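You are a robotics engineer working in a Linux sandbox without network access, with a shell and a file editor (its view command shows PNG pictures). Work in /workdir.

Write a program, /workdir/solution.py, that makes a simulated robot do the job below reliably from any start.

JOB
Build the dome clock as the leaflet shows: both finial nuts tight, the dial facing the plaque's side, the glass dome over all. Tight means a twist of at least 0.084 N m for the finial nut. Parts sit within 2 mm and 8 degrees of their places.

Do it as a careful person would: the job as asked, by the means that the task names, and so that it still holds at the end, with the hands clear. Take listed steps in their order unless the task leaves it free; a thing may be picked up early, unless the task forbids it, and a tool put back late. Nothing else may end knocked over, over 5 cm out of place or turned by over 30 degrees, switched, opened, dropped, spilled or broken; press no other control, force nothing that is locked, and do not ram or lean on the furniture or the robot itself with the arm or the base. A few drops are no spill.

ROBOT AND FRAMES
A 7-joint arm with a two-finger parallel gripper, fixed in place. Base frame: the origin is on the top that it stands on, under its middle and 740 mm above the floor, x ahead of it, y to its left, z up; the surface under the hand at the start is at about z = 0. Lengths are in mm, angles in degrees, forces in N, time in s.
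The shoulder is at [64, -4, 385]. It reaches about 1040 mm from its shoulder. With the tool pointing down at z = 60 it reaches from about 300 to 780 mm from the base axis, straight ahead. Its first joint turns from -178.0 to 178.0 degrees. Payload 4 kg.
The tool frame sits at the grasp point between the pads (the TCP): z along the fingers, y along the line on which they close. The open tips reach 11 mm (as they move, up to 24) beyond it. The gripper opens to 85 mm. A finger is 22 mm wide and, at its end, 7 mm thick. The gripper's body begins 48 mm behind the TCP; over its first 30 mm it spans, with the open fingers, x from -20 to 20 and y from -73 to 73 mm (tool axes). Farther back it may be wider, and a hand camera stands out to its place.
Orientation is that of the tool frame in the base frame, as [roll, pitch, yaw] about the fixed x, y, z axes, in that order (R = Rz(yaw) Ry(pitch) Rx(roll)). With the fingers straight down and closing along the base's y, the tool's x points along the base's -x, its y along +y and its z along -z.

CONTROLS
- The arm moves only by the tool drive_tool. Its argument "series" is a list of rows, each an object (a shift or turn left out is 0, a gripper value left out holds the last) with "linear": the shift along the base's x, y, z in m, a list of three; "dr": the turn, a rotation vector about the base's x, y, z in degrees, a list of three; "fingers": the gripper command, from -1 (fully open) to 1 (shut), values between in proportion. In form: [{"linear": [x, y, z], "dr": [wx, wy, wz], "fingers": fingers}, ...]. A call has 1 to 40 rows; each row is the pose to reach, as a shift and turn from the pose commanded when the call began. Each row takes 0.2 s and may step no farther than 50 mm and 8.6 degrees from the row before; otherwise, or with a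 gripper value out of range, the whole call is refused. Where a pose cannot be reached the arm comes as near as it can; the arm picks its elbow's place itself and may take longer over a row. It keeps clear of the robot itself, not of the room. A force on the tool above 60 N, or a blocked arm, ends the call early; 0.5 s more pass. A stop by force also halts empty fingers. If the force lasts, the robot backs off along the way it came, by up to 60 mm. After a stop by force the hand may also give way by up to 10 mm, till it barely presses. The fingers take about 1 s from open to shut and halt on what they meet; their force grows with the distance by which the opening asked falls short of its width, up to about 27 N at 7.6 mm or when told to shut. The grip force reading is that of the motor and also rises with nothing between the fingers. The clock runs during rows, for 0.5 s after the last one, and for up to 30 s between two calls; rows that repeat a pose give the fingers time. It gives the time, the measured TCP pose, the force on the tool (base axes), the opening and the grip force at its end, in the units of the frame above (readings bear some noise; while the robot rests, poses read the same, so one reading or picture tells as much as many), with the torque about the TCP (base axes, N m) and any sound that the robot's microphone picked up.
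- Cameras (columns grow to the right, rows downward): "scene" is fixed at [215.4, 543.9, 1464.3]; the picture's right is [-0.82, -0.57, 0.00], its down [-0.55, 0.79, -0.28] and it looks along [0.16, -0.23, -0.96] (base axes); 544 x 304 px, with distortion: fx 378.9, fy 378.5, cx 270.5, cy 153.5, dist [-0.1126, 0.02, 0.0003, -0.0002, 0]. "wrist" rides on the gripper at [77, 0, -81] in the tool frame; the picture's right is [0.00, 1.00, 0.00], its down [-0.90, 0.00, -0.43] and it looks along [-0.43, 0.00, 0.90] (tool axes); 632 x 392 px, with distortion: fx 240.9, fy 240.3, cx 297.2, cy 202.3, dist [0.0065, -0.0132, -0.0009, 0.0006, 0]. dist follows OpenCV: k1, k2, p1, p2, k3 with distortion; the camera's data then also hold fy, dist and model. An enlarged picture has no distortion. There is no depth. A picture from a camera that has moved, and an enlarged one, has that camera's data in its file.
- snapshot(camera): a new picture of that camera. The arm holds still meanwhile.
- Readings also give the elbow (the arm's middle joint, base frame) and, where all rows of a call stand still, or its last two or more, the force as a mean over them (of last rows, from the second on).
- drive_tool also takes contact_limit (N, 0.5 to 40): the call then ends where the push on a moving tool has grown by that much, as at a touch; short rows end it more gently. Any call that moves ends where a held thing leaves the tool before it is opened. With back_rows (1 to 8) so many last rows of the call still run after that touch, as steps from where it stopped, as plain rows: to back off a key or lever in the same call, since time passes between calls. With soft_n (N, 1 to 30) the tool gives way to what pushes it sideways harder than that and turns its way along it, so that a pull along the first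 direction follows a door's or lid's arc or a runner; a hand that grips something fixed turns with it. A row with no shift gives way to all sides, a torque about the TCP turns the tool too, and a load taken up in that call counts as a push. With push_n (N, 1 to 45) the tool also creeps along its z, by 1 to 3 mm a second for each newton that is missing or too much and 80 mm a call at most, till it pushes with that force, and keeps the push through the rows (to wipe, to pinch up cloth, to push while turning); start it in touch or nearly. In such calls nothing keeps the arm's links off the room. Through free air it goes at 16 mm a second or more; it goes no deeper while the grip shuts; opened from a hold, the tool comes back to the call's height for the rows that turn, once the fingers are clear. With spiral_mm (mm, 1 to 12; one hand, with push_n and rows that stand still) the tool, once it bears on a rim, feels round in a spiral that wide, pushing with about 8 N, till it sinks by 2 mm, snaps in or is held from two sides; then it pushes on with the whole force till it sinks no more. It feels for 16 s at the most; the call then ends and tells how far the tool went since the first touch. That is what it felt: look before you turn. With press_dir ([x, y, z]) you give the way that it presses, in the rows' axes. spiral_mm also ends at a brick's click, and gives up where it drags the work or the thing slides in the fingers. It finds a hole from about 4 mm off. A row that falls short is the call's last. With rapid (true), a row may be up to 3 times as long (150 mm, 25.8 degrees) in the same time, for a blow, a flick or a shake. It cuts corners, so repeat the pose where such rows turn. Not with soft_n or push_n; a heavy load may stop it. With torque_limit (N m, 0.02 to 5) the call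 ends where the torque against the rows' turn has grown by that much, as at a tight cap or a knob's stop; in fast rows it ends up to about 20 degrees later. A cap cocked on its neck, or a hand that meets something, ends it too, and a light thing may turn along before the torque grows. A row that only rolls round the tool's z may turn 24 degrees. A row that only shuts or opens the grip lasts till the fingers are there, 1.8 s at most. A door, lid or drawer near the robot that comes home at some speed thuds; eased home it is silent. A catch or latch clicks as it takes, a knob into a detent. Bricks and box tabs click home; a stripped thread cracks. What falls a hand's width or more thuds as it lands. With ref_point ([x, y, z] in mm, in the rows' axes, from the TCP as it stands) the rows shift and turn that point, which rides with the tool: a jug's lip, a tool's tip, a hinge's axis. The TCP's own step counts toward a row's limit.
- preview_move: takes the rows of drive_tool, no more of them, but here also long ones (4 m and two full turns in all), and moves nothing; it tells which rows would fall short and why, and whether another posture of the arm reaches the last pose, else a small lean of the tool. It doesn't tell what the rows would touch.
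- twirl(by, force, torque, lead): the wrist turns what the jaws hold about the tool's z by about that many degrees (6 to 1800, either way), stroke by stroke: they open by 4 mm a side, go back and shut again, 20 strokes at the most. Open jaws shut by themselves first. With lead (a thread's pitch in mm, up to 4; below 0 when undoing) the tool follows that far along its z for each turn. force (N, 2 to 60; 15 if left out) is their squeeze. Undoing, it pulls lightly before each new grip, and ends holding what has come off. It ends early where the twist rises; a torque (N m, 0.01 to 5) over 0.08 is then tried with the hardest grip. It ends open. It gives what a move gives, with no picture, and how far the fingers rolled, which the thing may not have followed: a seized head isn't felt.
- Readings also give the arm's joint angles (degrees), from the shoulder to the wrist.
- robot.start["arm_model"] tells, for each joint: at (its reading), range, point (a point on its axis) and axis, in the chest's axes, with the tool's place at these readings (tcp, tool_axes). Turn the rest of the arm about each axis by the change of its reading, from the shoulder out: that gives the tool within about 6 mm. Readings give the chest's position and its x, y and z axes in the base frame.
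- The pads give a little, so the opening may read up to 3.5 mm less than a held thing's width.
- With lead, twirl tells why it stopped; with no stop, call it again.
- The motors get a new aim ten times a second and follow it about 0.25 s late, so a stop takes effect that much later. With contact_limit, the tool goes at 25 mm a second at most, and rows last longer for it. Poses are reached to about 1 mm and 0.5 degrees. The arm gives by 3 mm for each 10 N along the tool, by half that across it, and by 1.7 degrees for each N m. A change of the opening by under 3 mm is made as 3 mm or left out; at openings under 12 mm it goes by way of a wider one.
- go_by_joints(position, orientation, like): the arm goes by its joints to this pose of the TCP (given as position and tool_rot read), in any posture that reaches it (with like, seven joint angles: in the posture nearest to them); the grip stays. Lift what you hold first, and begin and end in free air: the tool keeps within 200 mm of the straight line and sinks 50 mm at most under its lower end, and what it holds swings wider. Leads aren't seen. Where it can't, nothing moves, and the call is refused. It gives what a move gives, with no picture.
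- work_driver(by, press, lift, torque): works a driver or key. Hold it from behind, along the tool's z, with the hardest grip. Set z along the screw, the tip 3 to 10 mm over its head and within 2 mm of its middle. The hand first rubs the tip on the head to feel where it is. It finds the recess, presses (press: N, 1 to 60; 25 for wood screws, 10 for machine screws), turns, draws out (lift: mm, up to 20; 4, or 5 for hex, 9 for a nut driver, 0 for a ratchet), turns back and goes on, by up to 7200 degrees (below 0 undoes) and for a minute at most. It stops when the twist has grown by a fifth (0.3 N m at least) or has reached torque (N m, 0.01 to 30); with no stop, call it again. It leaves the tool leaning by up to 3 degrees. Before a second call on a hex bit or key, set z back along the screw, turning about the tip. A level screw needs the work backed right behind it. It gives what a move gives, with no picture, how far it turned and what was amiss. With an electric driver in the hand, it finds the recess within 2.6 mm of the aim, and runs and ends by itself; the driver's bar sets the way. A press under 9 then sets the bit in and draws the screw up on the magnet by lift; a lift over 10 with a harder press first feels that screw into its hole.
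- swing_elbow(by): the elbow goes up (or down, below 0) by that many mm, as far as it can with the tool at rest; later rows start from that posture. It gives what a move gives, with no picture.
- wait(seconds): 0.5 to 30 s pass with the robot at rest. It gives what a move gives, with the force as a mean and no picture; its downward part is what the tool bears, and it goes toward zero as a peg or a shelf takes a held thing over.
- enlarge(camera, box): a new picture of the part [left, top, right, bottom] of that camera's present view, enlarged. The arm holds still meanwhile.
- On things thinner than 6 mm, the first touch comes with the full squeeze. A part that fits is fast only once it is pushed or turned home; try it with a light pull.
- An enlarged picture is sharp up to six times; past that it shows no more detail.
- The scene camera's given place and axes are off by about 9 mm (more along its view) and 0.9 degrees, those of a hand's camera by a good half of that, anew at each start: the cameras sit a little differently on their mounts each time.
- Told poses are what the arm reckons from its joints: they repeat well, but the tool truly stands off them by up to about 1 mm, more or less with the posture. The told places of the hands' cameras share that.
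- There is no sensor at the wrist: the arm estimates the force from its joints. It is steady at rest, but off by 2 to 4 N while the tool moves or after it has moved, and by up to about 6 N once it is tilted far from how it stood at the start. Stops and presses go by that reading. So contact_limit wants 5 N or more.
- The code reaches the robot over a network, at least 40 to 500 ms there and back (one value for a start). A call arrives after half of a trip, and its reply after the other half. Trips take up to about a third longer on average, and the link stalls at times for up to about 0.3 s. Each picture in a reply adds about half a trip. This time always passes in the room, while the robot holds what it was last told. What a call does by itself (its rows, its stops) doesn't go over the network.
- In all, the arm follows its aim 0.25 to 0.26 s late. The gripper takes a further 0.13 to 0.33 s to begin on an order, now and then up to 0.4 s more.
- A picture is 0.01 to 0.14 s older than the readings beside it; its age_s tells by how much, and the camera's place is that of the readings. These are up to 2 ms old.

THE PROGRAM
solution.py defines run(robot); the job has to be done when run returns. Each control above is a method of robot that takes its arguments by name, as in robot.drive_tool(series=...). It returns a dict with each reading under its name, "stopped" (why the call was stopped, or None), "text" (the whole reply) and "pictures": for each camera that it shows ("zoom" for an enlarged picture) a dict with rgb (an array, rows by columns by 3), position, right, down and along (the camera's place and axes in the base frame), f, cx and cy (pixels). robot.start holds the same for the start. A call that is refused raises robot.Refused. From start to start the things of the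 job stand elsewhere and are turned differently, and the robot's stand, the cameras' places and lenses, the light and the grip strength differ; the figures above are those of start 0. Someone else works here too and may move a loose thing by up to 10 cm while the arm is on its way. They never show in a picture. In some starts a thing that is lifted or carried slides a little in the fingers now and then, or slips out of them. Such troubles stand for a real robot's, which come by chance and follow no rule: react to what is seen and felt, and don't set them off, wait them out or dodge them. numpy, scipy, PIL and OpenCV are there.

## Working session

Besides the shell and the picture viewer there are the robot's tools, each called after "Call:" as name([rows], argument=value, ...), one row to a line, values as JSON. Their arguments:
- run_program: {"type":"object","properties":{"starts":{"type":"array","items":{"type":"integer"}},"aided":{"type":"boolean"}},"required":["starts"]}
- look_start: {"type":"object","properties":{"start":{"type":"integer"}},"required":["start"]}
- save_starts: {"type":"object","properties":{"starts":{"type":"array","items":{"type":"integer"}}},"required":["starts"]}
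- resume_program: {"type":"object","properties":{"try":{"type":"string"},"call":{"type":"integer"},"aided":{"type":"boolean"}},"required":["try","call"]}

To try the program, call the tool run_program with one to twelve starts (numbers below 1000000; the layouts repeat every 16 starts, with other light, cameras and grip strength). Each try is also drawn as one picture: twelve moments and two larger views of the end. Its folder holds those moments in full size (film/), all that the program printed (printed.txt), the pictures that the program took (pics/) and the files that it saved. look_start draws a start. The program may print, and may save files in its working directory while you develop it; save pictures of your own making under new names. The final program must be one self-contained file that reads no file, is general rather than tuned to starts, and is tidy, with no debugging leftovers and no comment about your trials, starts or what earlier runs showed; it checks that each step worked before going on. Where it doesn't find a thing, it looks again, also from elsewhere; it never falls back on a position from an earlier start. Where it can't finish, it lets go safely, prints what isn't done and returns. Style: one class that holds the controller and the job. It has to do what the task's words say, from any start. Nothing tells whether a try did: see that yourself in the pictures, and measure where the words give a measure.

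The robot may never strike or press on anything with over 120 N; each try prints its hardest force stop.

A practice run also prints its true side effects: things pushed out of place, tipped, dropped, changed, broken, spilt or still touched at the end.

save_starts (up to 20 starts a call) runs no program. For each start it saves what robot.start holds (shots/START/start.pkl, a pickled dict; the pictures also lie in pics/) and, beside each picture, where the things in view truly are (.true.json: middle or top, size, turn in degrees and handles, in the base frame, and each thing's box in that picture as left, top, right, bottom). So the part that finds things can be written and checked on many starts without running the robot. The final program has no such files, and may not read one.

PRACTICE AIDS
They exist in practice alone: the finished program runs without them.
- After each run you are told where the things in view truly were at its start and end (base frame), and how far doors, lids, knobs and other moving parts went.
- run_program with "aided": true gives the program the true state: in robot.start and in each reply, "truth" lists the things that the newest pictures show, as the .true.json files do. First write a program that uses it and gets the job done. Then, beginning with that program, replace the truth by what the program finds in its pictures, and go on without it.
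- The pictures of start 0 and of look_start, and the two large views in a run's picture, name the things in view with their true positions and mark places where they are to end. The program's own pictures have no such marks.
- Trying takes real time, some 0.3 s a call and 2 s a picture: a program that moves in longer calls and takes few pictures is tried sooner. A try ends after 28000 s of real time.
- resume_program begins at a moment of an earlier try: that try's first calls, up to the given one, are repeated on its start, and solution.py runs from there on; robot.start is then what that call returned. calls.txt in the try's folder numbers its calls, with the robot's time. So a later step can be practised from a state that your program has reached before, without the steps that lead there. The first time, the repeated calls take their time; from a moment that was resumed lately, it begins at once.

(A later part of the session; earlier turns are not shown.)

```bash
cd /workdir && cat dev/p1.py dev/p2.py
```

```text
"""Builds the dome clock of the leaflet with a 7-joint arm, a parallel gripper and a hand camera.

Every part has a small solid model. The models are fitted to the edges in enlarged pictures, on the
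table, in the fingers and on the clock, and the same models keep the hand clear of its surroundings.
Lengths are in mm and angles in degrees; a pose is a 4 x 4 matrix in the robot's base frame.
"""
from functools import lru_cache
from itertools import combinations, product
from types import SimpleNamespace as Record

import cv2
import numpy as np
import scipy.fft
from scipy import ndimage
from scipy.spatial import ConvexHull
from scipy.spatial.distance import cdist
from scipy.spatial.transform import Rotation

X, Y, Z = np.eye(3)


# ---------------------------------------------------------------------------------------- poses

def unit(v):
    return np.asarray(v, float) / max(np.linalg.norm(v), 1e-12)


def shift(*v):
    """The pose that only translates, by a vector or by three numbers."""
    T = np.eye(4)
    T[:3, 3] = np.ravel(v)
    return T


def turn(axis, degrees=None):
    """The pose that only rotates, about an axis or by a rotation vector in degrees."""
    T = np.eye(4)
    vector = np.radians(axis) if degrees is None else unit(axis) * np.radians(degrees)
    T[:3, :3] = cv2.Rodrigues(np.asarray(vector, float))[0]
    return T


def frame(x, z, origin=(0, 0, 0)):
    """The pose with this z axis and an x axis as near to the given one as can be."""
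    T = shift(origin)
    z = unit(z)
    y = unit(np.cross(z, x))
    T[:3, :3] = np.column_stack([np.cross(y, z), y, z])
    return T


def swing(a, b):
    """The smallest rotation that takes direction a to direction b."""
    axis = np.cross(a, b)
    return turn(axis if np.linalg.norm(axis) > 1e-9 else np.cross(a, [0.6, 0.7, 0.4]), angle(a, b))


def inverse(T):
    U = np.eye(4)
    U[:3, :3] = T[:3, :3].T
    U[:3, 3] = -T[:3, :3].T @ T[:3, 3]
    return U


def placed(T, origin):
    """T with its origin put elsewhere."""
    return shift(np.asarray(origin, float) - T[:3, 3]) @ T


def carry(T, points):
    return np.asarray(points, float) @ T[:3, :3].T + T[:3, 3]


def twist(A, B):
    """The rotation vector, in degrees, that turns pose A into pose B."""
    return Rotation.from_matrix(B[:3, :3] @ A[:3, :3].T).as_rotvec(degrees=True)


def angle(a, b):
    return np.degrees(np.arccos(np.clip(unit(a) @ unit(b), -1, 1)))


def bearing(v):
    return np.degrees(np.arctan2(v[1], v[0]))


def heading(degrees):
    return turn(Z, degrees)[:3, 0]


def wrap(degrees, period=360):
    return (degrees + period / 2) % period - period / 2


def pointing(towards, lean=0, origin=(0, 0, 0)):
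    """The tool pointing down with its camera towards a bearing; a positive lean raises the camera."""
    return frame(heading(towards), -Z, origin) @ turn(Y, lean)


# --------------------------------------------------------------------------------- solid models

def lathe(*profile, at=np.eye(4), sides=36):
    """The corners of a convex solid of revolution with the profile (radius, height), ..."""
    a = np.arange(sides) * 2 * np.pi / sides
    grown = 1 + (np.pi / sides) ** 2 / 3
    return carry(at, [(r * grown * np.cos(t), r * grown * np.sin(t), z) for r, z in profile for t in a])


def prism(outline, low, high, at=np.eye(4)):
    return carry(at, [(x, y, z) for x, y in outline for z in (low, high)])


def block(x0, x1, y0, y1, z0, z1, at=np.eye(4)):
    return prism([(x0, y0), (x1, y0), (x1, y1), (x0, y1)], z0, z1, at)


def bore(at, radius, bevel=0.0, owner=0):
    """The rims of a hole that opens along the z axis of a pose, as (start, end, normal, owner) edges."""
    a = np.arange(25) * 2 * np.pi / 24
    out = np.column_stack([np.cos(a), np.sin(a), 0 * a])
    rims = [(out * (radius + bevel), np.tile(Z, (25, 1)))]
    if bevel:
        rims.append((out * radius - Z * bevel, (Z - out) / np.sqrt(2)))
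    return [(carry(at, p[:-1]), carry(at, p[1:]), n[:-1] @ at[:3, :3].T, owner) for p, n in rims]


def window(at, x, y):
    """The rim of a rectangular opening, given by half its sides, as edges like those of a bore."""
    corners = carry(at, [(x, y, 0), (-x, y, 0), (-x, -y, 0), (x, -y, 0)])
    return [(corners, np.roll(corners, 1, axis=0), np.tile(at[:3, 2], (4, 1)), 0)]


def model(solids, bores=(), glass=(), grain=2.5):
    """A model made of convex solids: their faces, their edges and points spread over their surface."""
    hulls, edges, cloud = [], [], []
    for index, corners in enumerate([*solids, *glass]):
        hull = ConvexHull(corners)
        normals = hull.equations[:, :3]
        face, side = np.nonzero(hull.neighbors > np.arange(len(normals))[:, None])
        other = hull.neighbors[face, side]
        bend = np.sum(normals[face] * normals[other], axis=1)
        ends = [corners[hull.simplices[face, (side + k) % 3]] for k in (1, 2)]
        real = bend < 0.99999
        edges.append((ends[0][real], ends[1][real], normals[face][real], normals[other][real],
                      bend[real] < 0.95, np.full(real.sum(), index)))
        low, high = corners.min(axis=0), corners.max(axis=0)
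        hulls.append(Record(corners=corners[hull.vertices], planes=np.unique(hull.equations.round(5), axis=0),
                            low=low, high=high, middle=(low + high) / 2, radius=np.linalg.norm(high - low) / 2,
                            opaque=index < len(solids)))
        triangles = corners[hull.simplices]
        steps = np.ceil(np.linalg.norm(triangles - np.roll(triangles, 1, axis=1), axis=2).max(axis=1) / grain)
        for n in np.unique(steps).astype(int):
            i, j = np.triu_indices(n + 1)
            cloud.append((np.column_stack([i, j - i, n - j]) / n @ triangles[steps == n]).reshape(-1, 3))
    for a, b, normal, owner in (rim for hole in bores for rim in hole):
        edges.append((a, b, normal, normal, np.ones(len(a), bool), np.full(len(a), owner)))
    a, b, left, right, sharp, owner = (np.concatenate(column) for column in zip(*edges))
    corners = np.concatenate([hull.corners for hull in hulls])
    cloud = np.concatenate([corners, *cloud])
    cloud = cloud[np.unique(np.floor(cloud / grain) @ [1, 1e3, 1e6], return_index=True)[1]]
    middle = (corners.min(axis=0) + corners.max(axis=0)) / 2
    return Record(hulls=hulls, a=a, b=b, left=left, right=right, sharp=sharp, owner=owner, cloud=cloud,
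                  corners=corners, middle=middle, radius=np.linalg.norm(corners - middle, axis=1).max())


def hidden(points, eye, shape, T=np.eye(4), margin=0.0, owner=None, glass=False):
    """Which of the points a model at pose T hides from the eye."""
    back = inverse(T)
    points, eye = carry(back, points), carry(back, eye)
    rays = eye - points
    covered = np.zeros(len(points), bool)
    length = np.sum(rays * rays, axis=1)

    def passing(body):
        along = np.clip(np.sum((body.middle - points) * rays, axis=1) / length, 0, 1)
        return np.linalg.norm(points + rays * along[:, None] - body.middle, axis=1) < body.radius + 2 * max(margin, 0)

    for index, hull in enumerate(shape.hulls if passing(shape).any() else ()):
        near = passing(hull) & ~covered & (owner != index)
        if (hull.opaque or glass) and near.any():
            slope = rays[near] @ hull.planes[:, :3].T
            slope[np.abs(slope) < 1e-9] = 1e-9
            cut = (margin - points[near] @ hull.planes[:, :3].T - hull.planes[:, 3]) / slope
            enter = np.where(slope < 0, cut, 0).max(axis=1).clip(0, None)
            covered[near] = enter < np.where(slope > 0, cut, 1).min(axis=1).clip(None, 1)
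    return covered



def touches(shape, T, cloud, margin, below):
    """Whether a model, at pose T or straight above it, comes within a margin of points not well below all of it."""
    corners = carry(T, shape.corners)
    low, high = corners.min(axis=0) - [2 * margin, 2 * margin, below], corners.max(axis=0) + [2 * margin, 2 * margin, 1e4]
    near = cloud[np.all((cloud > low) & (cloud < high), axis=1)]
    return len(near) > 0 and hidden(near, T[:3, 3] - 1e6 * Z, shape, T, margin, glass=True).any()

# ---------------------------------------------------------------------------------------- things

ROD, PIN_CIRCLE, PLATE_TOP, BOARD_TOP = 39.05, 22.0, 19.5, 9.0
OVER, FACING = turn(X, 180), turn(X, 90)
SIDES = (1, -1)


class Kind:
    """A kind of thing. Its origin lies on its axis, where it sits on the part below it.

    period: the turn about its axis that leaves it unchanged; 0 if it is round.
    holds: where the pads take it, as (height, bearing of the closing axis, width, depths of the fingertips).
    rests: the attitudes in which to look for it, as (tilt, turn about its own axis).
    paint: for those of its solids that don't have its colour, how far they differ: 0 if uncertain, -1 if plainly.
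    host, entry: the kind of part that guides it to its seat, and from how far above the seat.
    settles: the tilt from which it still comes to stand upright when it is let go.
    """

    def __init__(self, name, shape, period=0, holds=(), rests=((0, 0),), colour="brass", paint=(),
                 host=None, entry=0.0, settles=5.0):
        self.name, self.shape, self.period, self.holds, self.rests = name, shape, period, holds, rests
        self.colour, self.paint = colour, dict(paint)
        self.host, self.entry, self.settles = host, entry, settles

    def nearest(self, goal, T):
        """Of the poses that its symmetry makes equal to a goal, the one nearest to pose T."""
        spin = bearing((inverse(goal) @ swing(T[:3, 2], goal[:3, 2]) @ T)[:3, 0])
        return goal @ turn(Z, spin - wrap(spin, self.period) if self.period else spin)

    def variants(self, T):
        """Poses that its symmetry makes equal to pose T, among them those with a level y axis."""
        if not self.period:
            T = frame(Z if abs(T[2, 2]) < 0.999 else X, T[:3, 2], T[:3, 3])
        return [T @ turn(Z, spin) for spin in range(0, 360, self.period or 15)]


def tilts(*angles, spins=(0,)):
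    return [(0, 0)] + [(tilt, spin) for tilt in angles for spin in spins]


def pin(radius, low, high, x=0.0, y=0.0, bevel=0.9):
    return lathe((radius, low), (radius, high - bevel), (radius - bevel, high), at=shift(x, y, 0), sides=20)


BASE = Kind("base", model(
    [lathe((64, 0), (64, 7), (58.1, 13.4), sides=72), lathe((49.3, 13.4), (49.3, 17.3), (47.75, 19.5), sides=72),
     pin(4, 19.5, 23.4), block(-17.1, 17.1, -65.7, -60, 0.6, 9)]
    + [pin(2.5, 19.5, 98.7, s * ROD, bevel=1.2) for s in SIDES]), 360, paint={0: -0.5, 4: 0, 5: 0})
CUP = Kind("guard cup", model(
    [lathe((10, 0), (10, 5)), lathe((12, 5), (12, 11.6), (11, 12.8))],
    [bore(shift(0, 0, 12.8), 2.75, 1.3, 1), bore(OVER, 4.3, 0.8)]),
    holds=[(8.3, 90, 23.5, (4.5, 3))], rests=tilts(25, 45, 68, 90, 115, 150, 180),
    host=BASE, entry=3.9, settles=35)
CARRIER = Kind("pendulum carrier", model(
    [lathe((1.7, 0), (2.5, 0.9), (2.5, 38)), lathe((7, 8), (7, 11.3), (5.5, 12.9)), pin(1.6, 51.8, 58, bevel=0.4),
     lathe((4.5, 37.8), (6.25, 39.3), (6.25, 50), (4.5, 51.8))]
    + [carry(turn(Z, a), solid) for a in (45, 135, 225, 315) for solid in (
        block(0, PIN_CIRCLE, -2.05, 2.05, 8.1, 10.4), pin(1.8, 10.6, 19.3, PIN_CIRCLE),
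        lathe((4.95, 8), (4.95, 10.6), at=shift(PIN_CIRCLE, 0, 0), sides=24))]), 90,
    holds=[(44.5, spin, 12, (7, 4)) for spin in range(0, 90, 15)], rests=tilts(22, 45, 70, 90, 112, spins=(0, 45)),
    host=CUP, entry=8.0, settles=25)
BALL = Kind("pendulum ball", model(
    [lathe(*[(8.5 * np.sin(t), 7.5 - 8.5 * np.cos(t)) for t in np.linspace(0.49, 3.07, 18)])], [bore(OVER, 2.1, 0.8)]),
    holds=[(7.5, 90, 16, (4.5, 3, 2))], host=CARRIER, entry=8.7, settles=10)
PLINTH = Kind("column plinth", model(
    [lathe((7.25, 0), (8.8, 1.7), (8.8, 8.3), (7.25, 10))], [bore(shift(0, 0, 10), 2.8, 0.9), bore(OVER, 2.8, 0.9)]),
    holds=[(5, 90, 16.5, (3.3, 2, 1))], rests=tilts(25, 46, 68, 90), host=BASE, entry=79.2, settles=35)
COLUMN = Kind("fluted column", model(
    [lathe((5.87, 0), (5.87, 55.9)), lathe((6.25, 2.8), (6.25, 53.1))], [bore(shift(0, 0, 55.9), 2.8), bore(OVER, 2.8)]),
    holds=[(45, 90, 12, (10, 3.5))], rests=tilts(75, 90), colour="ivory", host=BASE, entry=69.2)
PLATFORM = Kind("platform", model(
    [prism([(s * (ROD + 8.05 * np.cos(t)), 8.05 * np.sin(t)) for s in SIDES for t in np.linspace(-1.31, 1.31, 11)]
           + [(s * 19.2, k * 13.05) for s in SIDES for k in SIDES], 0, 4)] + [pin(2, 4, 11.8, s * 12) for s in SIDES],
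    [bore(shift(s * ROD, 0, 2) @ T @ shift(0, 0, 2), 2.75) for s in SIDES for T in (np.eye(4), OVER)]), 180,
    holds=[(2, 90, 26, (5, 1))], rests=tilts(15, spins=(0, 90)) + [(90, 90), (150, 90)],
    host=BASE, entry=13.2, settles=60)
NUT = Kind("finial nut", model(
    [lathe((6.4, 0), (7.15, 0.8), (7.15, 10.3), (6.4, 11.1)), lathe((3, 11.1), (3, 13.3)),
     lathe((3.4, 13.3), (5, 14.2), (4.5, 17.2), (0.3, 25.3))], [bore(OVER, 2.75, 0.9)]),
    holds=[(5.5, 90, 13.5, (3.8, 2.5, 1.5))], rests=tilts(65, 90, 115), host=BASE, entry=9.2, settles=25)
MOVEMENT = Kind("movement", model(
    [block(-22, 22, -12, 12, 0, 50), lathe((26, 13.5), (26, 16.3), at=shift(0, 0, 28.2) @ FACING, sides=48)],
    [bore(shift(s * 10, 0, 50), 1.95) for s in SIDES] + [bore(shift(s * 12, 0, 0) @ OVER, 2.25) for s in SIDES]
    + [window(shift(s * 22, 0, 26) @ turn(Y, s * 90), 16, 10.4) for s in SIDES]
    + [bore(shift(0, -16.3, 28.2) @ FACING, 24.6, owner=1)]), 360,
    holds=[(46, side, 44, (13, 8)) for side in (0, 180)] + [(34, side, 28.3, (12, 7)) for side in (90, 270)],
    rests=tilts(22, 68, 88, 110, spins=(0, 90, 180, 270)) + [(180, 0)], paint={1: -0.3},
    host=PLATFORM, entry=7.8, settles=15)
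CREST = Kind("crest", model(
    [prism([(s * x, z) for s in SIDES for x, z in ((17, 0), (17, 4.8), (6.3, 12.5))], -2.05, 2.05, FACING),
     lathe((6.5, -1.98), (6.5, 1.98), at=shift(0, 0, 13) @ FACING)]
    + [lathe((5.05, -1.98), (5.05, 1.98), at=shift(s * 14, 0, 5) @ FACING) for s in SIDES]
    + [lathe((0.9, -6), (1.65, -5.2), (1.65, 0), at=shift(s * 10, 0, 0), sides=16) for s in SIDES],
    [bore(shift(x, 0, z) @ turn(X, s * 90) @ shift(0, 0, 2.1), r) for s in SIDES
     for x, z, r in ((0, 13, 3), (14, 5, 2), (-14, 5, 2))]), 180,
    holds=[(11, 90, 4, (5,)), (5, 0, 38, (3, 1))], rests=[(0, 0), (90, 90), (70, 90), (110, 90)],
    host=MOVEMENT, entry=6.0, settles=0.1)
DOME = Kind("glass dome", model(
    [lathe((5.7, 154), (5.7, 163.5)), lathe((9.6, 163.5), (10.9, 164.8), (10.9, 174.4), (8, 177.8))],
    glass=[lathe((51, 2.7), *[(51 * np.cos(t), 107 + 49 * np.sin(t)) for t in np.linspace(0, 1.45, 9)], sides=48),
           lathe((53.4, 0), (53.4, 2.7), sides=48)], grain=5),
    holds=[(169.5, 90, 21.5, (7,))], host=BASE, entry=146.0)
LEFT_BOARD = Kind("pendulum board", model(
    [block(-94.5, 94.5, -114.5, 114.5, 0, BOARD_TOP), pin(8, 9, 21, 47, -14.5), pin(3.7, 9, 12, 64.8, -84.5)]
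    + [solid for x in (-69.3, -19.3) for solid in [pin(2.3, 9, 16, x, 26)] + [
        part for y in (-34.5, -84.5) for part in (pin(4.5, 9, 15, x, y), pin(1.7, 15, 22, x, y))]], grain=3.5), 360)
RIGHT_BOARD = Kind("movement board", model(
    [block(-74.5, 74.5, -114.5, 114.5, 0, BOARD_TOP)] + [pin(2.2, 9, 16, x, -89) for x in (-45.5, 4.5)]
    + [block(x - 3, x + 3, -38, -22, 9, 19) for x in (-27, 25)] + [pin(4, 9, 20, x, 29.7) for x in (33.3, 53.3)],
    grain=3.5), 360)
LEAFLET = Kind("leaflet", model(
    [prism([(0, 0), (0, 3.3), (151, 266), (193, 0)], -212, 212, frame(Y, X))], grain=7), 360)
STAND = Kind("stand", model(
    [lathe((120, 0), (120, 70)), block(-95, 128, -135, 220, 60, 102), lathe((62, 100), (62, 440), at=shift(60, 0, 0)),
     lathe((36, 100), (36, 700), at=shift(-50, 165, 0))], grain=8))
HOLDERS = [(LEFT_BOARD, COLUMN, shift(-45.7, 85.5, 9)), (LEFT_BOARD, COLUMN, shift(29.3, 85.5, 9)),
           (RIGHT_BOARD, PLATFORM, shift(-0.9, -29.8, 19)), (RIGHT_BOARD, CREST, shift(43.3, 29.7, 20.1))]
BOARDS = (LEFT_BOARD, RIGHT_BOARD)
STEPS = ([(CUP, shift(0, 0, 19.5)), (CARRIER, shift(0, 0, 24.3))]
         + [(BALL, turn(Z, a) @ shift(PIN_CIRCLE, 0, 34.9)) for a in (45, 225, 135, 315)]
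         + [(part, shift(s * ROD, 0, z)) for part, z in ((PLINTH, 19.5), (COLUMN, 29.5)) for s in SIDES]
         + [(PLATFORM, shift(0, 0, 85.5))] + [(NUT, shift(s * ROD, 0, 89.5)) for s in SIDES]
         + [(MOVEMENT, shift(0, 0, 89.5)), (CREST, shift(0, 0, 139.5)), (DOME, shift(0, 0, 13.4))])


# --------------------------------------------------------------------------------- hand and arm

SHOULDER = np.array([60.0, 0.0, 384.8])
UPPER_ARM, FOREARM, WRIST = 420.8, 314.3, 309.5


def fingertip(gap):
    """How far the fingertips reach beyond the TCP at an opening."""
    return np.sqrt(57.5 ** 2 - (gap / 2 - 5.7) ** 2) - 33


@lru_cache(None)
def hand(gap, whole=True):
    """The gripper in the tool frame, whole or only as far as its own camera sees it."""
    y, z = gap / 2, fingertip(gap)
    side = frame(Y, X)
    links = [([(y, z), (y + 7.5, z), (y + 7.5, z - 37.5), (y, z - 37.5)], 11),
             ([(y + 7, z - 7), (y + 13, z - 7), (y + 19, z - 35), (y + 7, z - 35)], 9),
             ([(y, z - 40), (y + 8, z - 36), (y + 17, z - 38), (y + 17, z - 50), (y + 1, z - 56)], 15),
             ([(y + 16, z - 41), (y + 31, z - 43), (y + 34, z - 52), (y / 5 + 63, z - 92), (30, -88)], 13),
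             ([(y * 0.8 + 1, z * 0.75 - 51), (y * 0.8 + 14, z * 0.75 - 51), (24, -80), (5, -80)], 20)]
    solids = [prism([(s * a, b) for a, b in outline], -half, half, side) for outline, half in links for s in (1, -1)]
    solids.append(block(-20, 20, -40, 40, -80, -50))
    if whole:
        solids += [lathe((36, -74), (46, -105), (48, -355), sides=12), block(56, 108, -24, 24, -114, -70),
                   block(0, 77, -49, 49, -192, -130), block(-64, 0, -26, 26, -143, -103)]
    return model(solids, grain=50)


def posture(T, near):
    """Joint angles, well within their ranges, that put the tool at a pose, and how awkward they are."""
    wrist = T[:3, 3] - WRIST * T[:3, 2] - SHOULDER
    span = np.linalg.norm(wrist)
    best = None, np.inf
    if not 258 < span < 726:
        return best
    elbow = np.degrees(np.arccos((span ** 2 - UPPER_ARM ** 2 - FOREARM ** 2) / (2 * UPPER_ARM * FOREARM)))
    for swivel in (0, 15, -15, 30, -30, 45, -45):
        bent = turn(Z, -swivel) @ turn(Y, elbow)
        v = UPPER_ARM * Z + FOREARM * bent[:3, 2]
        out = wrist[0] ** 2 + wrist[1] ** 2 - v[1] ** 2
        if out < 40 ** 2 or abs(swivel) > best[1]:
            continue
        first = bearing(wrist) - bearing([out ** 0.5, v[1]])
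        second = bearing([wrist[2], out ** 0.5]) - bearing([v[2], v[0]])
        rest = (turn(Z, first) @ turn(Y, second) @ bent)[:3, :3].T @ T[:3, :3] * [-1, -1, 1]
        a, b = bearing(rest[:, 2]), angle(rest[:, 2], Z)
        c = bearing(((turn(Z, a) @ turn(Y, b))[:3, :3].T @ rest)[:, 0])
        for fifth, sixth, seventh in ((-a, b, -c), (180 - a, -b, 180 - c)):
            q = wrap(np.array([first, second, swivel, elbow, fifth, sixth, seventh]))
            cost = abs(swivel) + 0.3 * abs(q[4]) + max(0, 12 - abs(q[5])) + 0.05 * np.abs(q - near).sum()
            if np.all(np.abs(q) < [160, 116, 90, 144, 150, 110, 163]) and cost < best[1]:
                best = q, cost
    return best


def limbs(q):
    """The elbow's and the wrist's places and the tool's pose at some joint angles."""
    elbow = shift(SHOULDER) @ turn(Z, q[0]) @ turn(Y, q[1]) @ turn(Z, -q[2]) @ shift(Z * UPPER_ARM)
    wrist = elbow @ turn(Y, q[3]) @ turn(Z, -q[4]) @ shift(Z * FOREARM)
    return elbow[:3, 3], wrist[:3, 3], wrist @ turn(Y, q[5]) @ turn(Z, 180 - q[6]) @ shift(Z * WRIST)


def nudged(q, T):
    """Joint angles near to q that come close to a pose near to theirs."""
    for _ in range(3):
        here = limbs(q)[2]
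        gaps = [np.r_[U[:3, 3] - here[:3, 3], 5 * twist(here, U)] for U in [T] + [limbs(q + e)[2] for e in np.eye(7)]]
        q = q + np.linalg.lstsq(np.vstack([np.transpose(gaps[1:]), 0.5 * np.eye(7)]), np.r_[gaps[0], np.zeros(7)])[0]
    return q


def passes(elbow, wrist, cloud):
    """Whether the forearm stays clear of a cloud of points, leaving out those on the robot's own stand."""
    points = cloud[(cloud[:, 2] > min(elbow[2], wrist[2]) - 60) & (np.hypot(cloud[:, 0], cloud[:, 1]) > 220)] - wrist
    along = np.clip(points @ unit(elbow - wrist), 0, FOREARM)
    return not np.any(np.linalg.norm(points - along[:, None] * unit(elbow - wrist), axis=1) < 60)
```

```bash
cd /workdir && cat dev/p3.py dev/p4.py dev/p4b.py
```

```text
# --------------------------------------------------------------------------------------- vision

def project(view, points):
    """The pixels and depths at which a view shows points."""
    local = (np.asarray(points, float) - view.pose[:3, 3]) @ view.pose[:3, :3]
    depth = np.maximum(local[..., 2], 1e-3)
    return local[..., :2] * (view.f / depth)[..., None] + view.centre, depth


def rays(view, pixels):
    flat = (np.asarray(pixels, float) - view.centre) / view.f
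    return np.concatenate([flat, np.ones(flat.shape[:-1] + (1,))], axis=-1) @ view.pose[:3, :3].T


def inside(view, pixels, border=2):
    size = np.array(view.rgb.shape[1::-1])
    return np.all((pixels >= border) & (pixels < size - 1 - border), axis=-1)


def sample(image, pixels):
    """An image's values at an array of pixels with two leading axes."""
    return cv2.remap(image, pixels.astype(np.float32), None, cv2.INTER_LINEAR, borderMode=cv2.BORDER_REPLICATE)


def channels(view, blur):
    """Brightness and two colour differences of a view, smoothed."""
    blur = round(2 * max(blur, 0.5) ** 0.5) ** 2 / 4
    if blur not in view.cache:
        mix = np.array([[0.2, 0.25, 0.15], [0.0, 0.9, -0.9], [0.7, -0.7, 0.0]], np.float32)
        view.cache[blur] = cv2.GaussianBlur(view.rgb.astype(np.float32) @ mix.T, (0, 0), max(blur, 0.7))
    return view.cache[blur]


def outline(shape, T, view, blockers=(), count=200):
    """Points on those edges of a model that a view can show, with the edges' directions, in the model's frame."""
    eye = carry(inverse(T), view.pose[:3, 3])
    sight = eye - shape.a
    sight /= np.linalg.norm(sight, axis=1, keepdims=True)
    left, right = np.sum(sight * shape.left, axis=1), np.sum(sight * shape.right, axis=1)
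    shown = np.nonzero((left * right < 0) | (shape.sharp & (np.minimum(left, right) > 0.05)))[0]
    span = shape.b[shown] - shape.a[shown]
    length = np.linalg.norm(np.cross(span, sight[shown]), axis=1) + 1e-9
    total = np.cumsum(length)
    spacing = total[-1] / count / 12
    marks = (np.arange(12 * count) + 0.5) * spacing
    edge = np.searchsorted(total, marks)
    points = shape.b[shown[edge]] - span[edge] * ((total[edge] - marks) / length[edge])[:, None]
    framed = np.nonzero(inside(view, project(view, carry(T, points))[0], 4))[0]
    stride = max(1, round(len(framed) / count))
    points, edge = points[framed[::stride]], edge[framed[::stride]]
    keep = ~hidden(points, eye, shape, margin=-0.04, owner=shape.owner[shown[edge]])
    world = carry(T, points)
    for other, at, margin in list(blockers) + view.blockers:
        if keep.any():
            keep[keep] = ~hidden(world[keep], view.pose[:3, 3], other, at, margin)
    along = span[edge][keep]
    return points[keep], along / np.linalg.norm(along, axis=1, keepdims=True), stride * spacing


def edge_geometry(view, T, points, along):
    """Pixels, depths and the unit normals in the picture of edge points."""
    pixels, depth = project(view, carry(T, points))
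    tangent = project(view, carry(T, points + 0.05 * along))[0] - pixels
    tangent /= np.linalg.norm(tangent, axis=1, keepdims=True) + 1e-12
    return pixels, depth, tangent[:, ::-1] * [1, -1]


def find_edges(view, pixels, normal, reach):
    """For each pixel the offset along its normal, within about reach pixels, to the likeliest edge, and its strength."""
    step = max(0.7, reach / 5)
    image = channels(view, 0.8 * step)
    offsets = np.arange(-11, 12) * step
    line = pixels[:, None] + normal[:, None] * offsets[:, None]
    tangent = (normal[:, ::-1] * [1, -1] * 1.6 * step)[:, None]
    profile = sum(sample(image, line + k * tangent) for k in (-1, 0, 1)) / 3
    slope = np.linalg.norm(profile[:, 2:] - profile[:, :-2], axis=2) / (profile[:, 1:-1, 0] + 25)
    centre, before, after = slope[:, 1:-1], slope[:, :-2], slope[:, 2:]
    offsets = offsets[2:-2]
    strength = centre ** 2 / (centre ** 2 + 0.07 ** 2) * ((centre >= before) & (centre > after))
    best = np.argmax(strength * np.sqrt(np.sqrt(centre)) * np.exp(-0.5 * (offsets / reach) ** 2), axis=1)
    rows = np.arange(len(best))
    a, b, c = before[rows, best], centre[rows, best], after[rows, best]
    fraction = np.clip(0.5 * (c - a) / np.maximum(2 * b - a - c, 1e-6), -0.5, 0.5)
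    return offsets[best] + fraction * step, strength[rows, best]


def fit(shape, T, views, others=(), reaches=(1.2, 0.7, 0.35, 0.2), slack=(20, 20, 20, 60, 60, 60),
        prior=None, count=200, axes=np.eye(3)):
    """Moves a model until its edges lie on the edges in the views, each of which may be a little out of place.

    slack is how far the pose may plausibly differ from the prior, along and about the three given axes.
    Returns the pose, the share of the model's edges that the views confirm, and the length confirmed.
    """
    prior = T if prior is None else prior
    both = np.kron(np.eye(2), axes)
    stiffness = both / np.square(np.asarray(slack, float)) @ both.T
    firmness = np.eye(3) / (0.25 if len(views) > 1 else 0.001) ** 2
    offsets = np.zeros((len(views), 3))
    for reach in reaches:
        edges = []
        for view, offset in zip(views, offsets):
            points, along, spacing = outline(shape, T, view, others, count)
            if len(points) >= 6:
                pixels, depth, normal = edge_geometry(view, shift(offset) @ T, points, along)
                grain = depth.mean() / view.f
                away, strength = find_edges(view, pixels, normal, max(reach / grain, 1.0))
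                edges.append(Record(view=view, offset=offset, points=points, targets=pixels + normal * away[:, None],
                                    normal=normal, strength=strength, grain=grain, spacing=spacing))
        if not edges:
            return T, 0.0, 0.0
        for narrowing in (1.0, 0.7, 0.5, 0.4):
            middle = carry(T, shape.middle)
            hessian = stiffness.copy()
            gradient = stiffness @ np.r_[carry(prior, shape.middle) - middle, twist(T, prior)]
            for e in edges:
                world = carry(T, e.points)
                pixels, depth = project(e.view, world + e.offset)
                miss = np.sum((e.targets - pixels) * e.normal, axis=1) * depth / e.view.f
                slant = np.sum(e.normal * (pixels - e.view.centre), axis=1) / e.view.f
                push = np.column_stack([e.normal, -slant]) @ e.view.pose[:3, :3].T
                jacobian = np.hstack([push, np.radians(np.cross(world - middle, push))])
                width = max(reach * narrowing, 0.5 * e.grain)
                weight = e.strength / (1 + (miss / width) ** 2) ** 2 * 40 / count / (0.08 + 0.3 * e.grain) ** 2
                e.hessian = jacobian.T @ (jacobian * weight[:, None])
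                e.gradient = jacobian.T @ ((miss + push @ e.offset) * weight)
                e.give = np.linalg.inv(e.hessian[:3, :3] + firmness)
                e.hits = np.sum(e.strength * np.exp(-0.5 * (miss / (0.07 + 0.5 * e.grain)) ** 2))
                hessian += e.hessian - e.hessian[:, :3] @ e.give @ e.hessian[:3]
                gradient += e.gradient - e.hessian[:, :3] @ e.give @ e.gradient[:3]
            step = np.linalg.solve(hessian, gradient)
            T = shift(middle + step[:3]) @ turn(step[3:]) @ shift(-middle) @ T
            for e in edges:
                e.offset[:] = e.give @ (e.gradient - e.hessian @ step)[:3]
    share = sum(e.hits for e in edges) / sum(len(e.points) for e in edges)
    return T, share, sum(e.hits * e.spacing for e in edges) / len(views)



# -------------------------------------------------------------------------------- finding things

CHANCE = 0.12


def camera_pose(shot):
    T = shift(shot["position"])
    T[:3, :3] = Rotation.from_matrix(np.column_stack([shot["right"], shot["down"], shot["along"]])).as_matrix()
    return T


def grid(x0, x1, y0, y1, step, z=0.0, at=np.eye(4)):
    """Points in rows and columns on a level plane."""
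    x, y = np.meshgrid(np.arange(x0, x1, step), np.arange(y0, y1, step))
    return carry(at, np.stack([x, y, np.full(x.shape, z)], axis=-1))


def shades(view):
    """The logarithms of a view's red, green and blue."""
    if "shades" not in view.cache:
        view.cache["shades"] = np.log(cv2.GaussianBlur(view.rgb.astype(np.float32), (0, 0), 0.7) + 10)
    return view.cache["shades"]


def evidence(view, colour, wood):
    """1 where a view has a colour and -1 where it has not, judged against the shades of the boards' wood."""
    if colour not in view.cache:
        r, g, b = cv2.split(shades(view) - wood)
        glare = np.clip(shades(view)[..., 1] - 5.42, 0, 1) * 6
        cues = {"brass": g - b + 0.4 * (g - r) + glare - 0.15, "ivory": np.minimum(b - 0.1, b - r - 0.2),
                "wood": 0.25 + r - g}
        view.cache[colour] = np.clip(cues[colour] / 0.1, -1, 1)
    return view.cache[colour]


def open_sight(view, others=()):
    """The pixels of a view that neither the fingers nor those of some other things that have a margin cover."""
    mask = np.ones(view.rgb.shape[:2], np.uint8)
    for shape, T, margin in view.blockers + list(others):
        middle, depth = project(view, carry(T, shape.middle))
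        for hull in shape.hulls:
            if hull.opaque and margin > 0 and (depth < 2 * shape.radius or inside(view, middle, -2 * shape.radius * view.f / depth)):
                pixels, depths = project(view, carry(T, hull.corners))
                if depths.max() > 5:
                    polygon = cv2.convexHull(np.clip(pixels, -20000, 20000).round().astype(np.int32))
                    cv2.fillConvexPoly(mask, polygon, 0)
                    cv2.polylines(mask, [polygon], True, 0, int(2 * margin * view.f / max(depths.mean(), 60)) + 2)
    return mask


def flatten(view, image, points, mask):
    """The values of an image of a view at a grid of points, and where a mask lets the view show these points."""
    pixels, depth = project(view, points)
    shown = inside(view, pixels) & (depth > 30)
    pixels = np.clip(pixels, -10, 10000)
    return sample(image, pixels), shown & (sample(mask, pixels) > 0)


def consensus(views, colour, wood, points, others=()):
    """How well the views agree that each point of a grid has a colour, from -1 to 1."""
    total, weights = np.zeros((2, *points.shape[:2]), np.float32)
    for view in views:
        value, shown = flatten(view, evidence(view, colour, wood), points, open_sight(view, others))
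        total += value * shown
        weights += shown
    return (total - 0.5) / (weights + 0.5)


def find_mat(views):
    """The pose of the green work mat, with x along it and y away from the robot, and the shades of the wooden boards on it."""
    points = grid(-300, 1100, -700, 1000, 5.0)
    layers = [flatten(view, cv2.GaussianBlur(shades(view), (0, 0), 1.2), points, open_sight(view)) for view in views]
    green = np.max([np.where(shown, np.minimum(s[..., 1] - s[..., 0], 2 * (s[..., 1] - s[..., 2]) + 0.25), -1)
                    for s, shown in layers], axis=0)
    mask = (green > np.sort(green, axis=None)[-1000] - 0.12).astype(np.uint8)
    mask = cv2.morphologyEx(mask, cv2.MORPH_OPEN, np.ones((4, 4), np.uint8))
    if not mask.any():
        raise Trouble("the work mat is not in sight")
    centre, size, direction = cv2.minAreaRect(points[mask > 0][:, :2].astype(np.float32))
    mat = shift(*centre, 0) @ turn(Z, direction + 90 * (size[0] < size[1]))
    mat = mat @ turn(Z, 180 * (mat[:3, 1] @ mat[:3, 3] < 0))
    boards = (mask == 0) & np.all(np.abs(carry(inverse(mat), points)) < [300, 110, 1], axis=-1)
    return mat, np.median(np.concatenate([s[shown & boards] for s, shown in layers[1:]]), axis=0)


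def on_level(poses, sights, height=0.0):
    """Where sight lines, each given in its own camera's frame, meet a level plane."""
    lines = np.einsum("nij,nj->ni", poses[:, :3, :3], sights)
    return poses[:, :2, 3] + lines[:, :2] * ((height - poses[:, 2, 3]) / lines[:, 2])[:, None]


def landmarks(views):
    """Spots that two views from different places both show, as the told poses and the sight lines of both."""
    sift = cv2.SIFT_create(1000, contrastThreshold=0.01, enable_precise_upscale=True)
    marks, pairs = [], []
    for view in views:
        points, looks = sift.detectAndCompute(cv2.cvtColor(view.rgb, cv2.COLOR_RGB2GRAY), open_sight(view))
        if len(points) > 20:
            sights = rays(view, [point.pt for point in points]) @ view.pose[:3, :3]
            poses = np.tile(view.told, (len(points), 1, 1))
            marks.append(Record(looks=looks, sights=sights, poses=poses, places=on_level(poses, sights)))
    for a, b in combinations(marks, 2):
        near = (cdist(a.places, b.places) < 35).astype(np.uint8)
        if np.abs(a.poses[0] - b.poses[0]).max() > 5 and near.sum() > 500:
            choices = [m for m in cv2.BFMatcher().knnMatch(a.looks, b.looks, 2, near) if len(m) == 2]
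            sure = [(m.queryIdx, m.trainIdx) for m, rival in choices if m.distance < min(0.7 * rival.distance, 250)]
            if len(sure) > 5:
                i, j = np.transpose(sure)
                pairs.append((a.poses[i], a.sights[i], b.poses[j], b.sights[j]))
    if not pairs:
        raise Trouble("the hand camera could not be calibrated")
    return [np.concatenate(column) for column in zip(*pairs)]


def calibrate(views):
    """Finds how the hand camera really sits, from the grain of the table and the boards seen from several places.

    Returns the correction of the camera's told pose and the places at which the table was recognised.
    """
    poses, sights, other_poses, other_sights = landmarks(views)

    def gaps(error, height):
        correction = shift(error[:3]) @ turn(error[3:])
        return on_level(poses @ correction, sights, height) - on_level(other_poses @ correction, other_sights, height)

    def settle(error, widths, heights):
        for width in widths:
            misses = np.linalg.norm([gaps(error, height) for height in heights], axis=2)
            height, weight = np.take(heights, misses.argmin(axis=0)), 1 / (1 + (misses.min(axis=0) / width) ** 2)
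            miss, *others = ((gaps(error + e, height) * weight[:, None]).ravel() for e in 0.01 * np.eye(7, 6, -1))
            error = error - np.linalg.lstsq(np.transpose(others - miss) / 0.01, miss)[0]
        return np.sum(weight ** 2), error

    rough = settle(np.zeros(6), np.geomspace(12, 0.8, 12), [0.0])[1]
    up = np.r_[poses[0, 2, :3], 0, 0, 0]
    error = max((settle(rough + up * rise, np.geomspace(1.5, 0.5, 8), [0.0, BOARD_TOP]) for rise in (0, 4.5, 9)),
                key=lambda result: result[0])[1]
    correction = shift(error[:3]) @ turn(error[3:])
    return correction, on_level(poses @ correction, sights)[np.linalg.norm(gaps(error, 0.0), axis=1) < 0.6]


def best_views(views, place, others=(), most=7):
    """The sharpest views that show a place, each from another side."""
    chosen = []
    for view in sorted(views, key=lambda view: project(view, place)[1] / view.f):
        eye = view.pose[:3, 3]
        if (inside(view, project(view, place)[0], 8) and all(angle(eye - place, v.pose[:3, 3] - place) > 6 for v in chosen)
                and not any(hidden(place[None], eye, shape, T)[0] for shape, T, _ in view.blockers + list(others))):
            chosen.append(view)
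    return chosen[:most]


def patches(scores, points, distance, band, headings):
    """The likeliest poses, best first, of a patch in a map. distance tells how far outside of it a point lies."""
    step = np.linalg.norm(points[0, 1] - points[0, 0])
    along = bearing(points[0, 1] - points[0, 0])
    reach = 230 // step * step
    matches = []
    for yaw in headings:
        around = grid(-reach, reach + 1, -reach, reach + 1, step, at=turn(Z, -yaw))
        outside = distance(around[..., 0], around[..., 1])
        stencil = np.select([outside < -band, outside < 0, outside < band], [0.1, 1, -1]).astype(np.float32)
        matches.append(cv2.filter2D(scores, -1, stencil, borderType=cv2.BORDER_CONSTANT))
    match, poses = np.max(matches, axis=0), []
    for _ in range(3):
        best = np.unravel_index(match.argmax(), match.shape)
        poses.append(shift(points[best] * [1, 1, 0]) @ turn(Z, along + headings[np.argmax([m[best] for m in matches])]))
        match[np.linalg.norm(points - points[best], axis=-1) < 30] = -np.inf
    return poses


def attitudes(kind, tilt, spin):
    """A kind of thing at a tilt in all headings, with its middle over the origin and its lowest point level with it."""
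    for yaw in np.arange(0, 360 if tilt % 180 else max(kind.period, 1), 24 if kind.shape.radius < 20 else 12):
        T = turn(Z, yaw) @ turn(Y, tilt) @ turn(Z, spin)
        yield shift(-carry(T, kind.shape.middle) * [1, 1, 0] - Z * carry(T, kind.shape.corners)[:, 2].min()) @ T


def silhouettes(kind, spot, views, masks, wood):
    """The poses near a spot on its support in which a kind of thing would explain most of its colour, with that area."""
    size, step, height = 96, kind.shape.radius / 22, spot[2] + 7
    points = grid(*np.array([-size, size - 1] * 2) * step / 2, step, 7, shift(spot))
    maps = scipy.fft.rfft2([np.multiply(*flatten(view, evidence(view, kind.colour, wood), points, mask))
                            for view, mask in zip(views, masks)])
    moves = np.stack(np.meshgrid(*[np.fft.fftfreq(size, 1 / size) * step] * 2), axis=-1)
    too_far = np.linalg.norm(moves, axis=-1) > 6 + 0.55 * kind.shape.radius

    def match(T):
        stencils = np.zeros((len(views), size, size), np.float32)
        hulls = [(carry(T, hull.corners), kind.paint.get(i, 1)) for i, hull in enumerate(kind.shape.hulls)]
        for stencil, view in zip(stencils, views):
            eye = view.pose[:3, 3]
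            for corners, paint in sorted(hulls, key=lambda hull: -np.linalg.norm(hull[0].mean(axis=0) - eye)):
                flat = eye + (corners - eye) * ((height - eye[2]) / (corners[:, 2:] - eye[2]))
                polygon = cv2.convexHull(((flat - points[0, 0])[:, :2] * 8 / step).astype(np.int32))
                cv2.fillConvexPoly(stencil, polygon, paint, shift=3)
        areas = scipy.fft.irfft2(np.sum(maps * scipy.fft.rfft2(stencils).conj(), axis=0)) * step ** 2 / len(views)
        best = np.unravel_index(np.where(too_far, -np.inf, areas).argmax(), areas.shape)
        return areas[best], shift(*moves[best], 0) @ T

    found = []
    for rest in kind.rests:
        matches = [match(shift(spot) @ T) for T in attitudes(kind, *rest)]
        areas = np.array([area for area, _ in matches])
        peaks = np.nonzero((areas >= np.roll(areas, 1)) & (areas >= np.roll(areas, -1)))[0]
        found += [matches[i] for i in peaks[np.argsort(-areas[peaks])[:2]]]
    return found


def recognise(kinds, spots, views, others, wood):
    """Which of some kinds of thing is near one of the spots, as (kind, pose, share of its edges seen), or None."""
    masks = [open_sight(view, others) for view in views]
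    guesses = [(area, kind, T) for kind in kinds for spot in spots
               for area, T in silhouettes(kind, spot, views, masks, wood)]
    most = max(area for area, _, _ in guesses)
    dice = np.random.default_rng(0)

    def judge(kind, T):
        slack = (6, 6, 0.2, 0.1, 0.1, 20) if abs(T[2, 2]) > 0.9998 else (6, 6, 3, 20, 20, 20)
        T, share, length = fit(kind.shape, T, views, others, np.geomspace(1 + kind.shape.radius / 12, 0.3, 5), slack, count=120)
        return Record(merit=length * (1 - CHANCE / max(share, 0.01)), kind=kind, pose=T, share=share)

    def varied(result, change):
        middle = shift(result.kind.shape.hulls[0].middle)
        return max(result, judge(result.kind, result.pose @ middle @ change @ inverse(middle)), key=lambda r: r.merit)

    results = [judge(kind, T) for area, kind, T in guesses if area > max(0.7 * most, 30)]
    for _ in range(6 if results else 0):
        results = sorted(results, key=lambda r: -r.merit)[:6]
        for axis in (X, Y, Z):
            results[0] = varied(results[0], turn(axis, 180))
        if results[0].share > 0.55:
            break
        results = [varied(r, shift(dice.normal(0, r.kind.shape.radius / 20, 3)) @ turn(dice.normal(0, 7, 3))) for r in results]
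    return max(results, key=lambda r: r.merit, default=None)


def find_hole(ball, views, others):
    """The likeliest direction of a ball's hole, and how plainly the views show its rims there."""
    count = 4000
    tilt = np.arccos(np.linspace(-0.999, 0.9, count))
    axes = Rotation.from_euler("yz", np.column_stack([tilt, 2.39996 * np.arange(count)])).as_matrix().transpose(0, 2, 1)
    around = np.array([heading(degrees) for degrees in range(0, 360, 18)])
    rims = np.concatenate([radius * around - depth * Z for radius, depth in ((4, 7.5), (2.9, 7.5), (2.1, 6.7))]) @ axes
    along = np.tile(np.cross(Z, around), (3, 1)) @ axes
    scores = np.zeros(count)
    for view in views:
        middle = carry(fit(BALL.shape, ball, [view], others, (1, 0.5, 0.25), (1, 1, 1, 0.1, 0.1, 0.1))[0], 7.5 * Z)
        eye = unit(view.pose[:3, 3] - middle)
        pixels, depth, normal = (values.reshape(count, 60, -1) for values in
                                 edge_geometry(view, shift(middle), rims.reshape(-1, 3), along.reshape(-1, 3)))
        scale = view.f / depth.mean()
        smooth = channels(view, 0.35 * scale)
        detail = (channels(view, 0.1 * scale) - smooth) / (smooth[..., :1] + 25)
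        step = np.linalg.norm(np.subtract(*(sample(detail, pixels + s * 0.16 * scale * normal) for s in SIDES)), axis=-1)
        facing = (-axes[:, 2] @ eye > 0.15)[:, None] | ((rims @ eye > 0) & (np.arange(60) < 20))
        length = np.linalg.norm(np.cross(along, eye), axis=-1) * facing * (np.linalg.norm(np.cross(rims, eye), axis=-1) < 8)
        scores += np.sum(length * (step ** 2 / (step ** 2 + 0.05 ** 2) - 0.3), axis=1)
    return -axes[scores.argmax(), 2], scores.max()


# -------------------------------------------------------------------------------------- gripping

LEANS = np.arange(-40, 70, 2)


@lru_cache(None)
def grips(kind):
    """The ways to hold a kind of thing: its pose in the hand, its width there, and how poor a grip that is."""
    ways = []
    for (height, across, width, depths), pitch, offset in product(kind.holds, range(-150, 151, 5), (0, 3.5, -3.5, 7, -7)):
        for depth in depths:
            hold = shift(offset, 0, fingertip(width) - depth) @ turn(Y, 180 + pitch) @ turn(Z, 90 - across) @ shift(-Z * height)
            x, y, z = carry(hold, kind.shape.cloud).T
            if not np.any((abs(x) < 12) & (abs(y) > width / 2 + 1.5) & (z < fingertip(width) + 1)):
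                cost = 0.2 * offset ** 2 + 12 * (depths[0] / depth - 1) + 0.1 * abs(pitch)
                ways.append(Record(hold=hold, width=width, pitch=pitch, cost=cost))
    return ways


def lowest(shape, T):
    return (shape.corners @ T[2, :3]).min() + T[2, 3]


@lru_cache(None)
def undersides(width):
    """For each lean of the tool, which way is up in the hand, and how far the hand reaches down as it lets go."""
    tools = [pointing(0, lean) for lean in LEANS]
    return np.array([T[2, :3] for T in tools]), np.array([lowest(hand(round(width)), T) for T in tools])


def releases(kind, grip):
    """For each lean of the tool, how badly a held thing would stand if set down so, and the TCP's height for that."""
    ups, hand_bottom = undersides(grip.width)
    bottom = (carry(grip.hold, kind.shape.corners) @ ups.T).min(axis=0)
    tilt = np.degrees(np.arccos(np.clip(ups @ grip.hold[:3, 2], -1, 1)))
    drop = np.maximum(bottom - hand_bottom + 1.3, 0.5)
    cost = np.where(tilt <= kind.settles, 30 * tilt / kind.settles, 100 + np.abs(tilt - 80) / 2)
    return cost + 4 * drop ** 2 + 0.1 * np.abs(LEANS), drop - bottom
```

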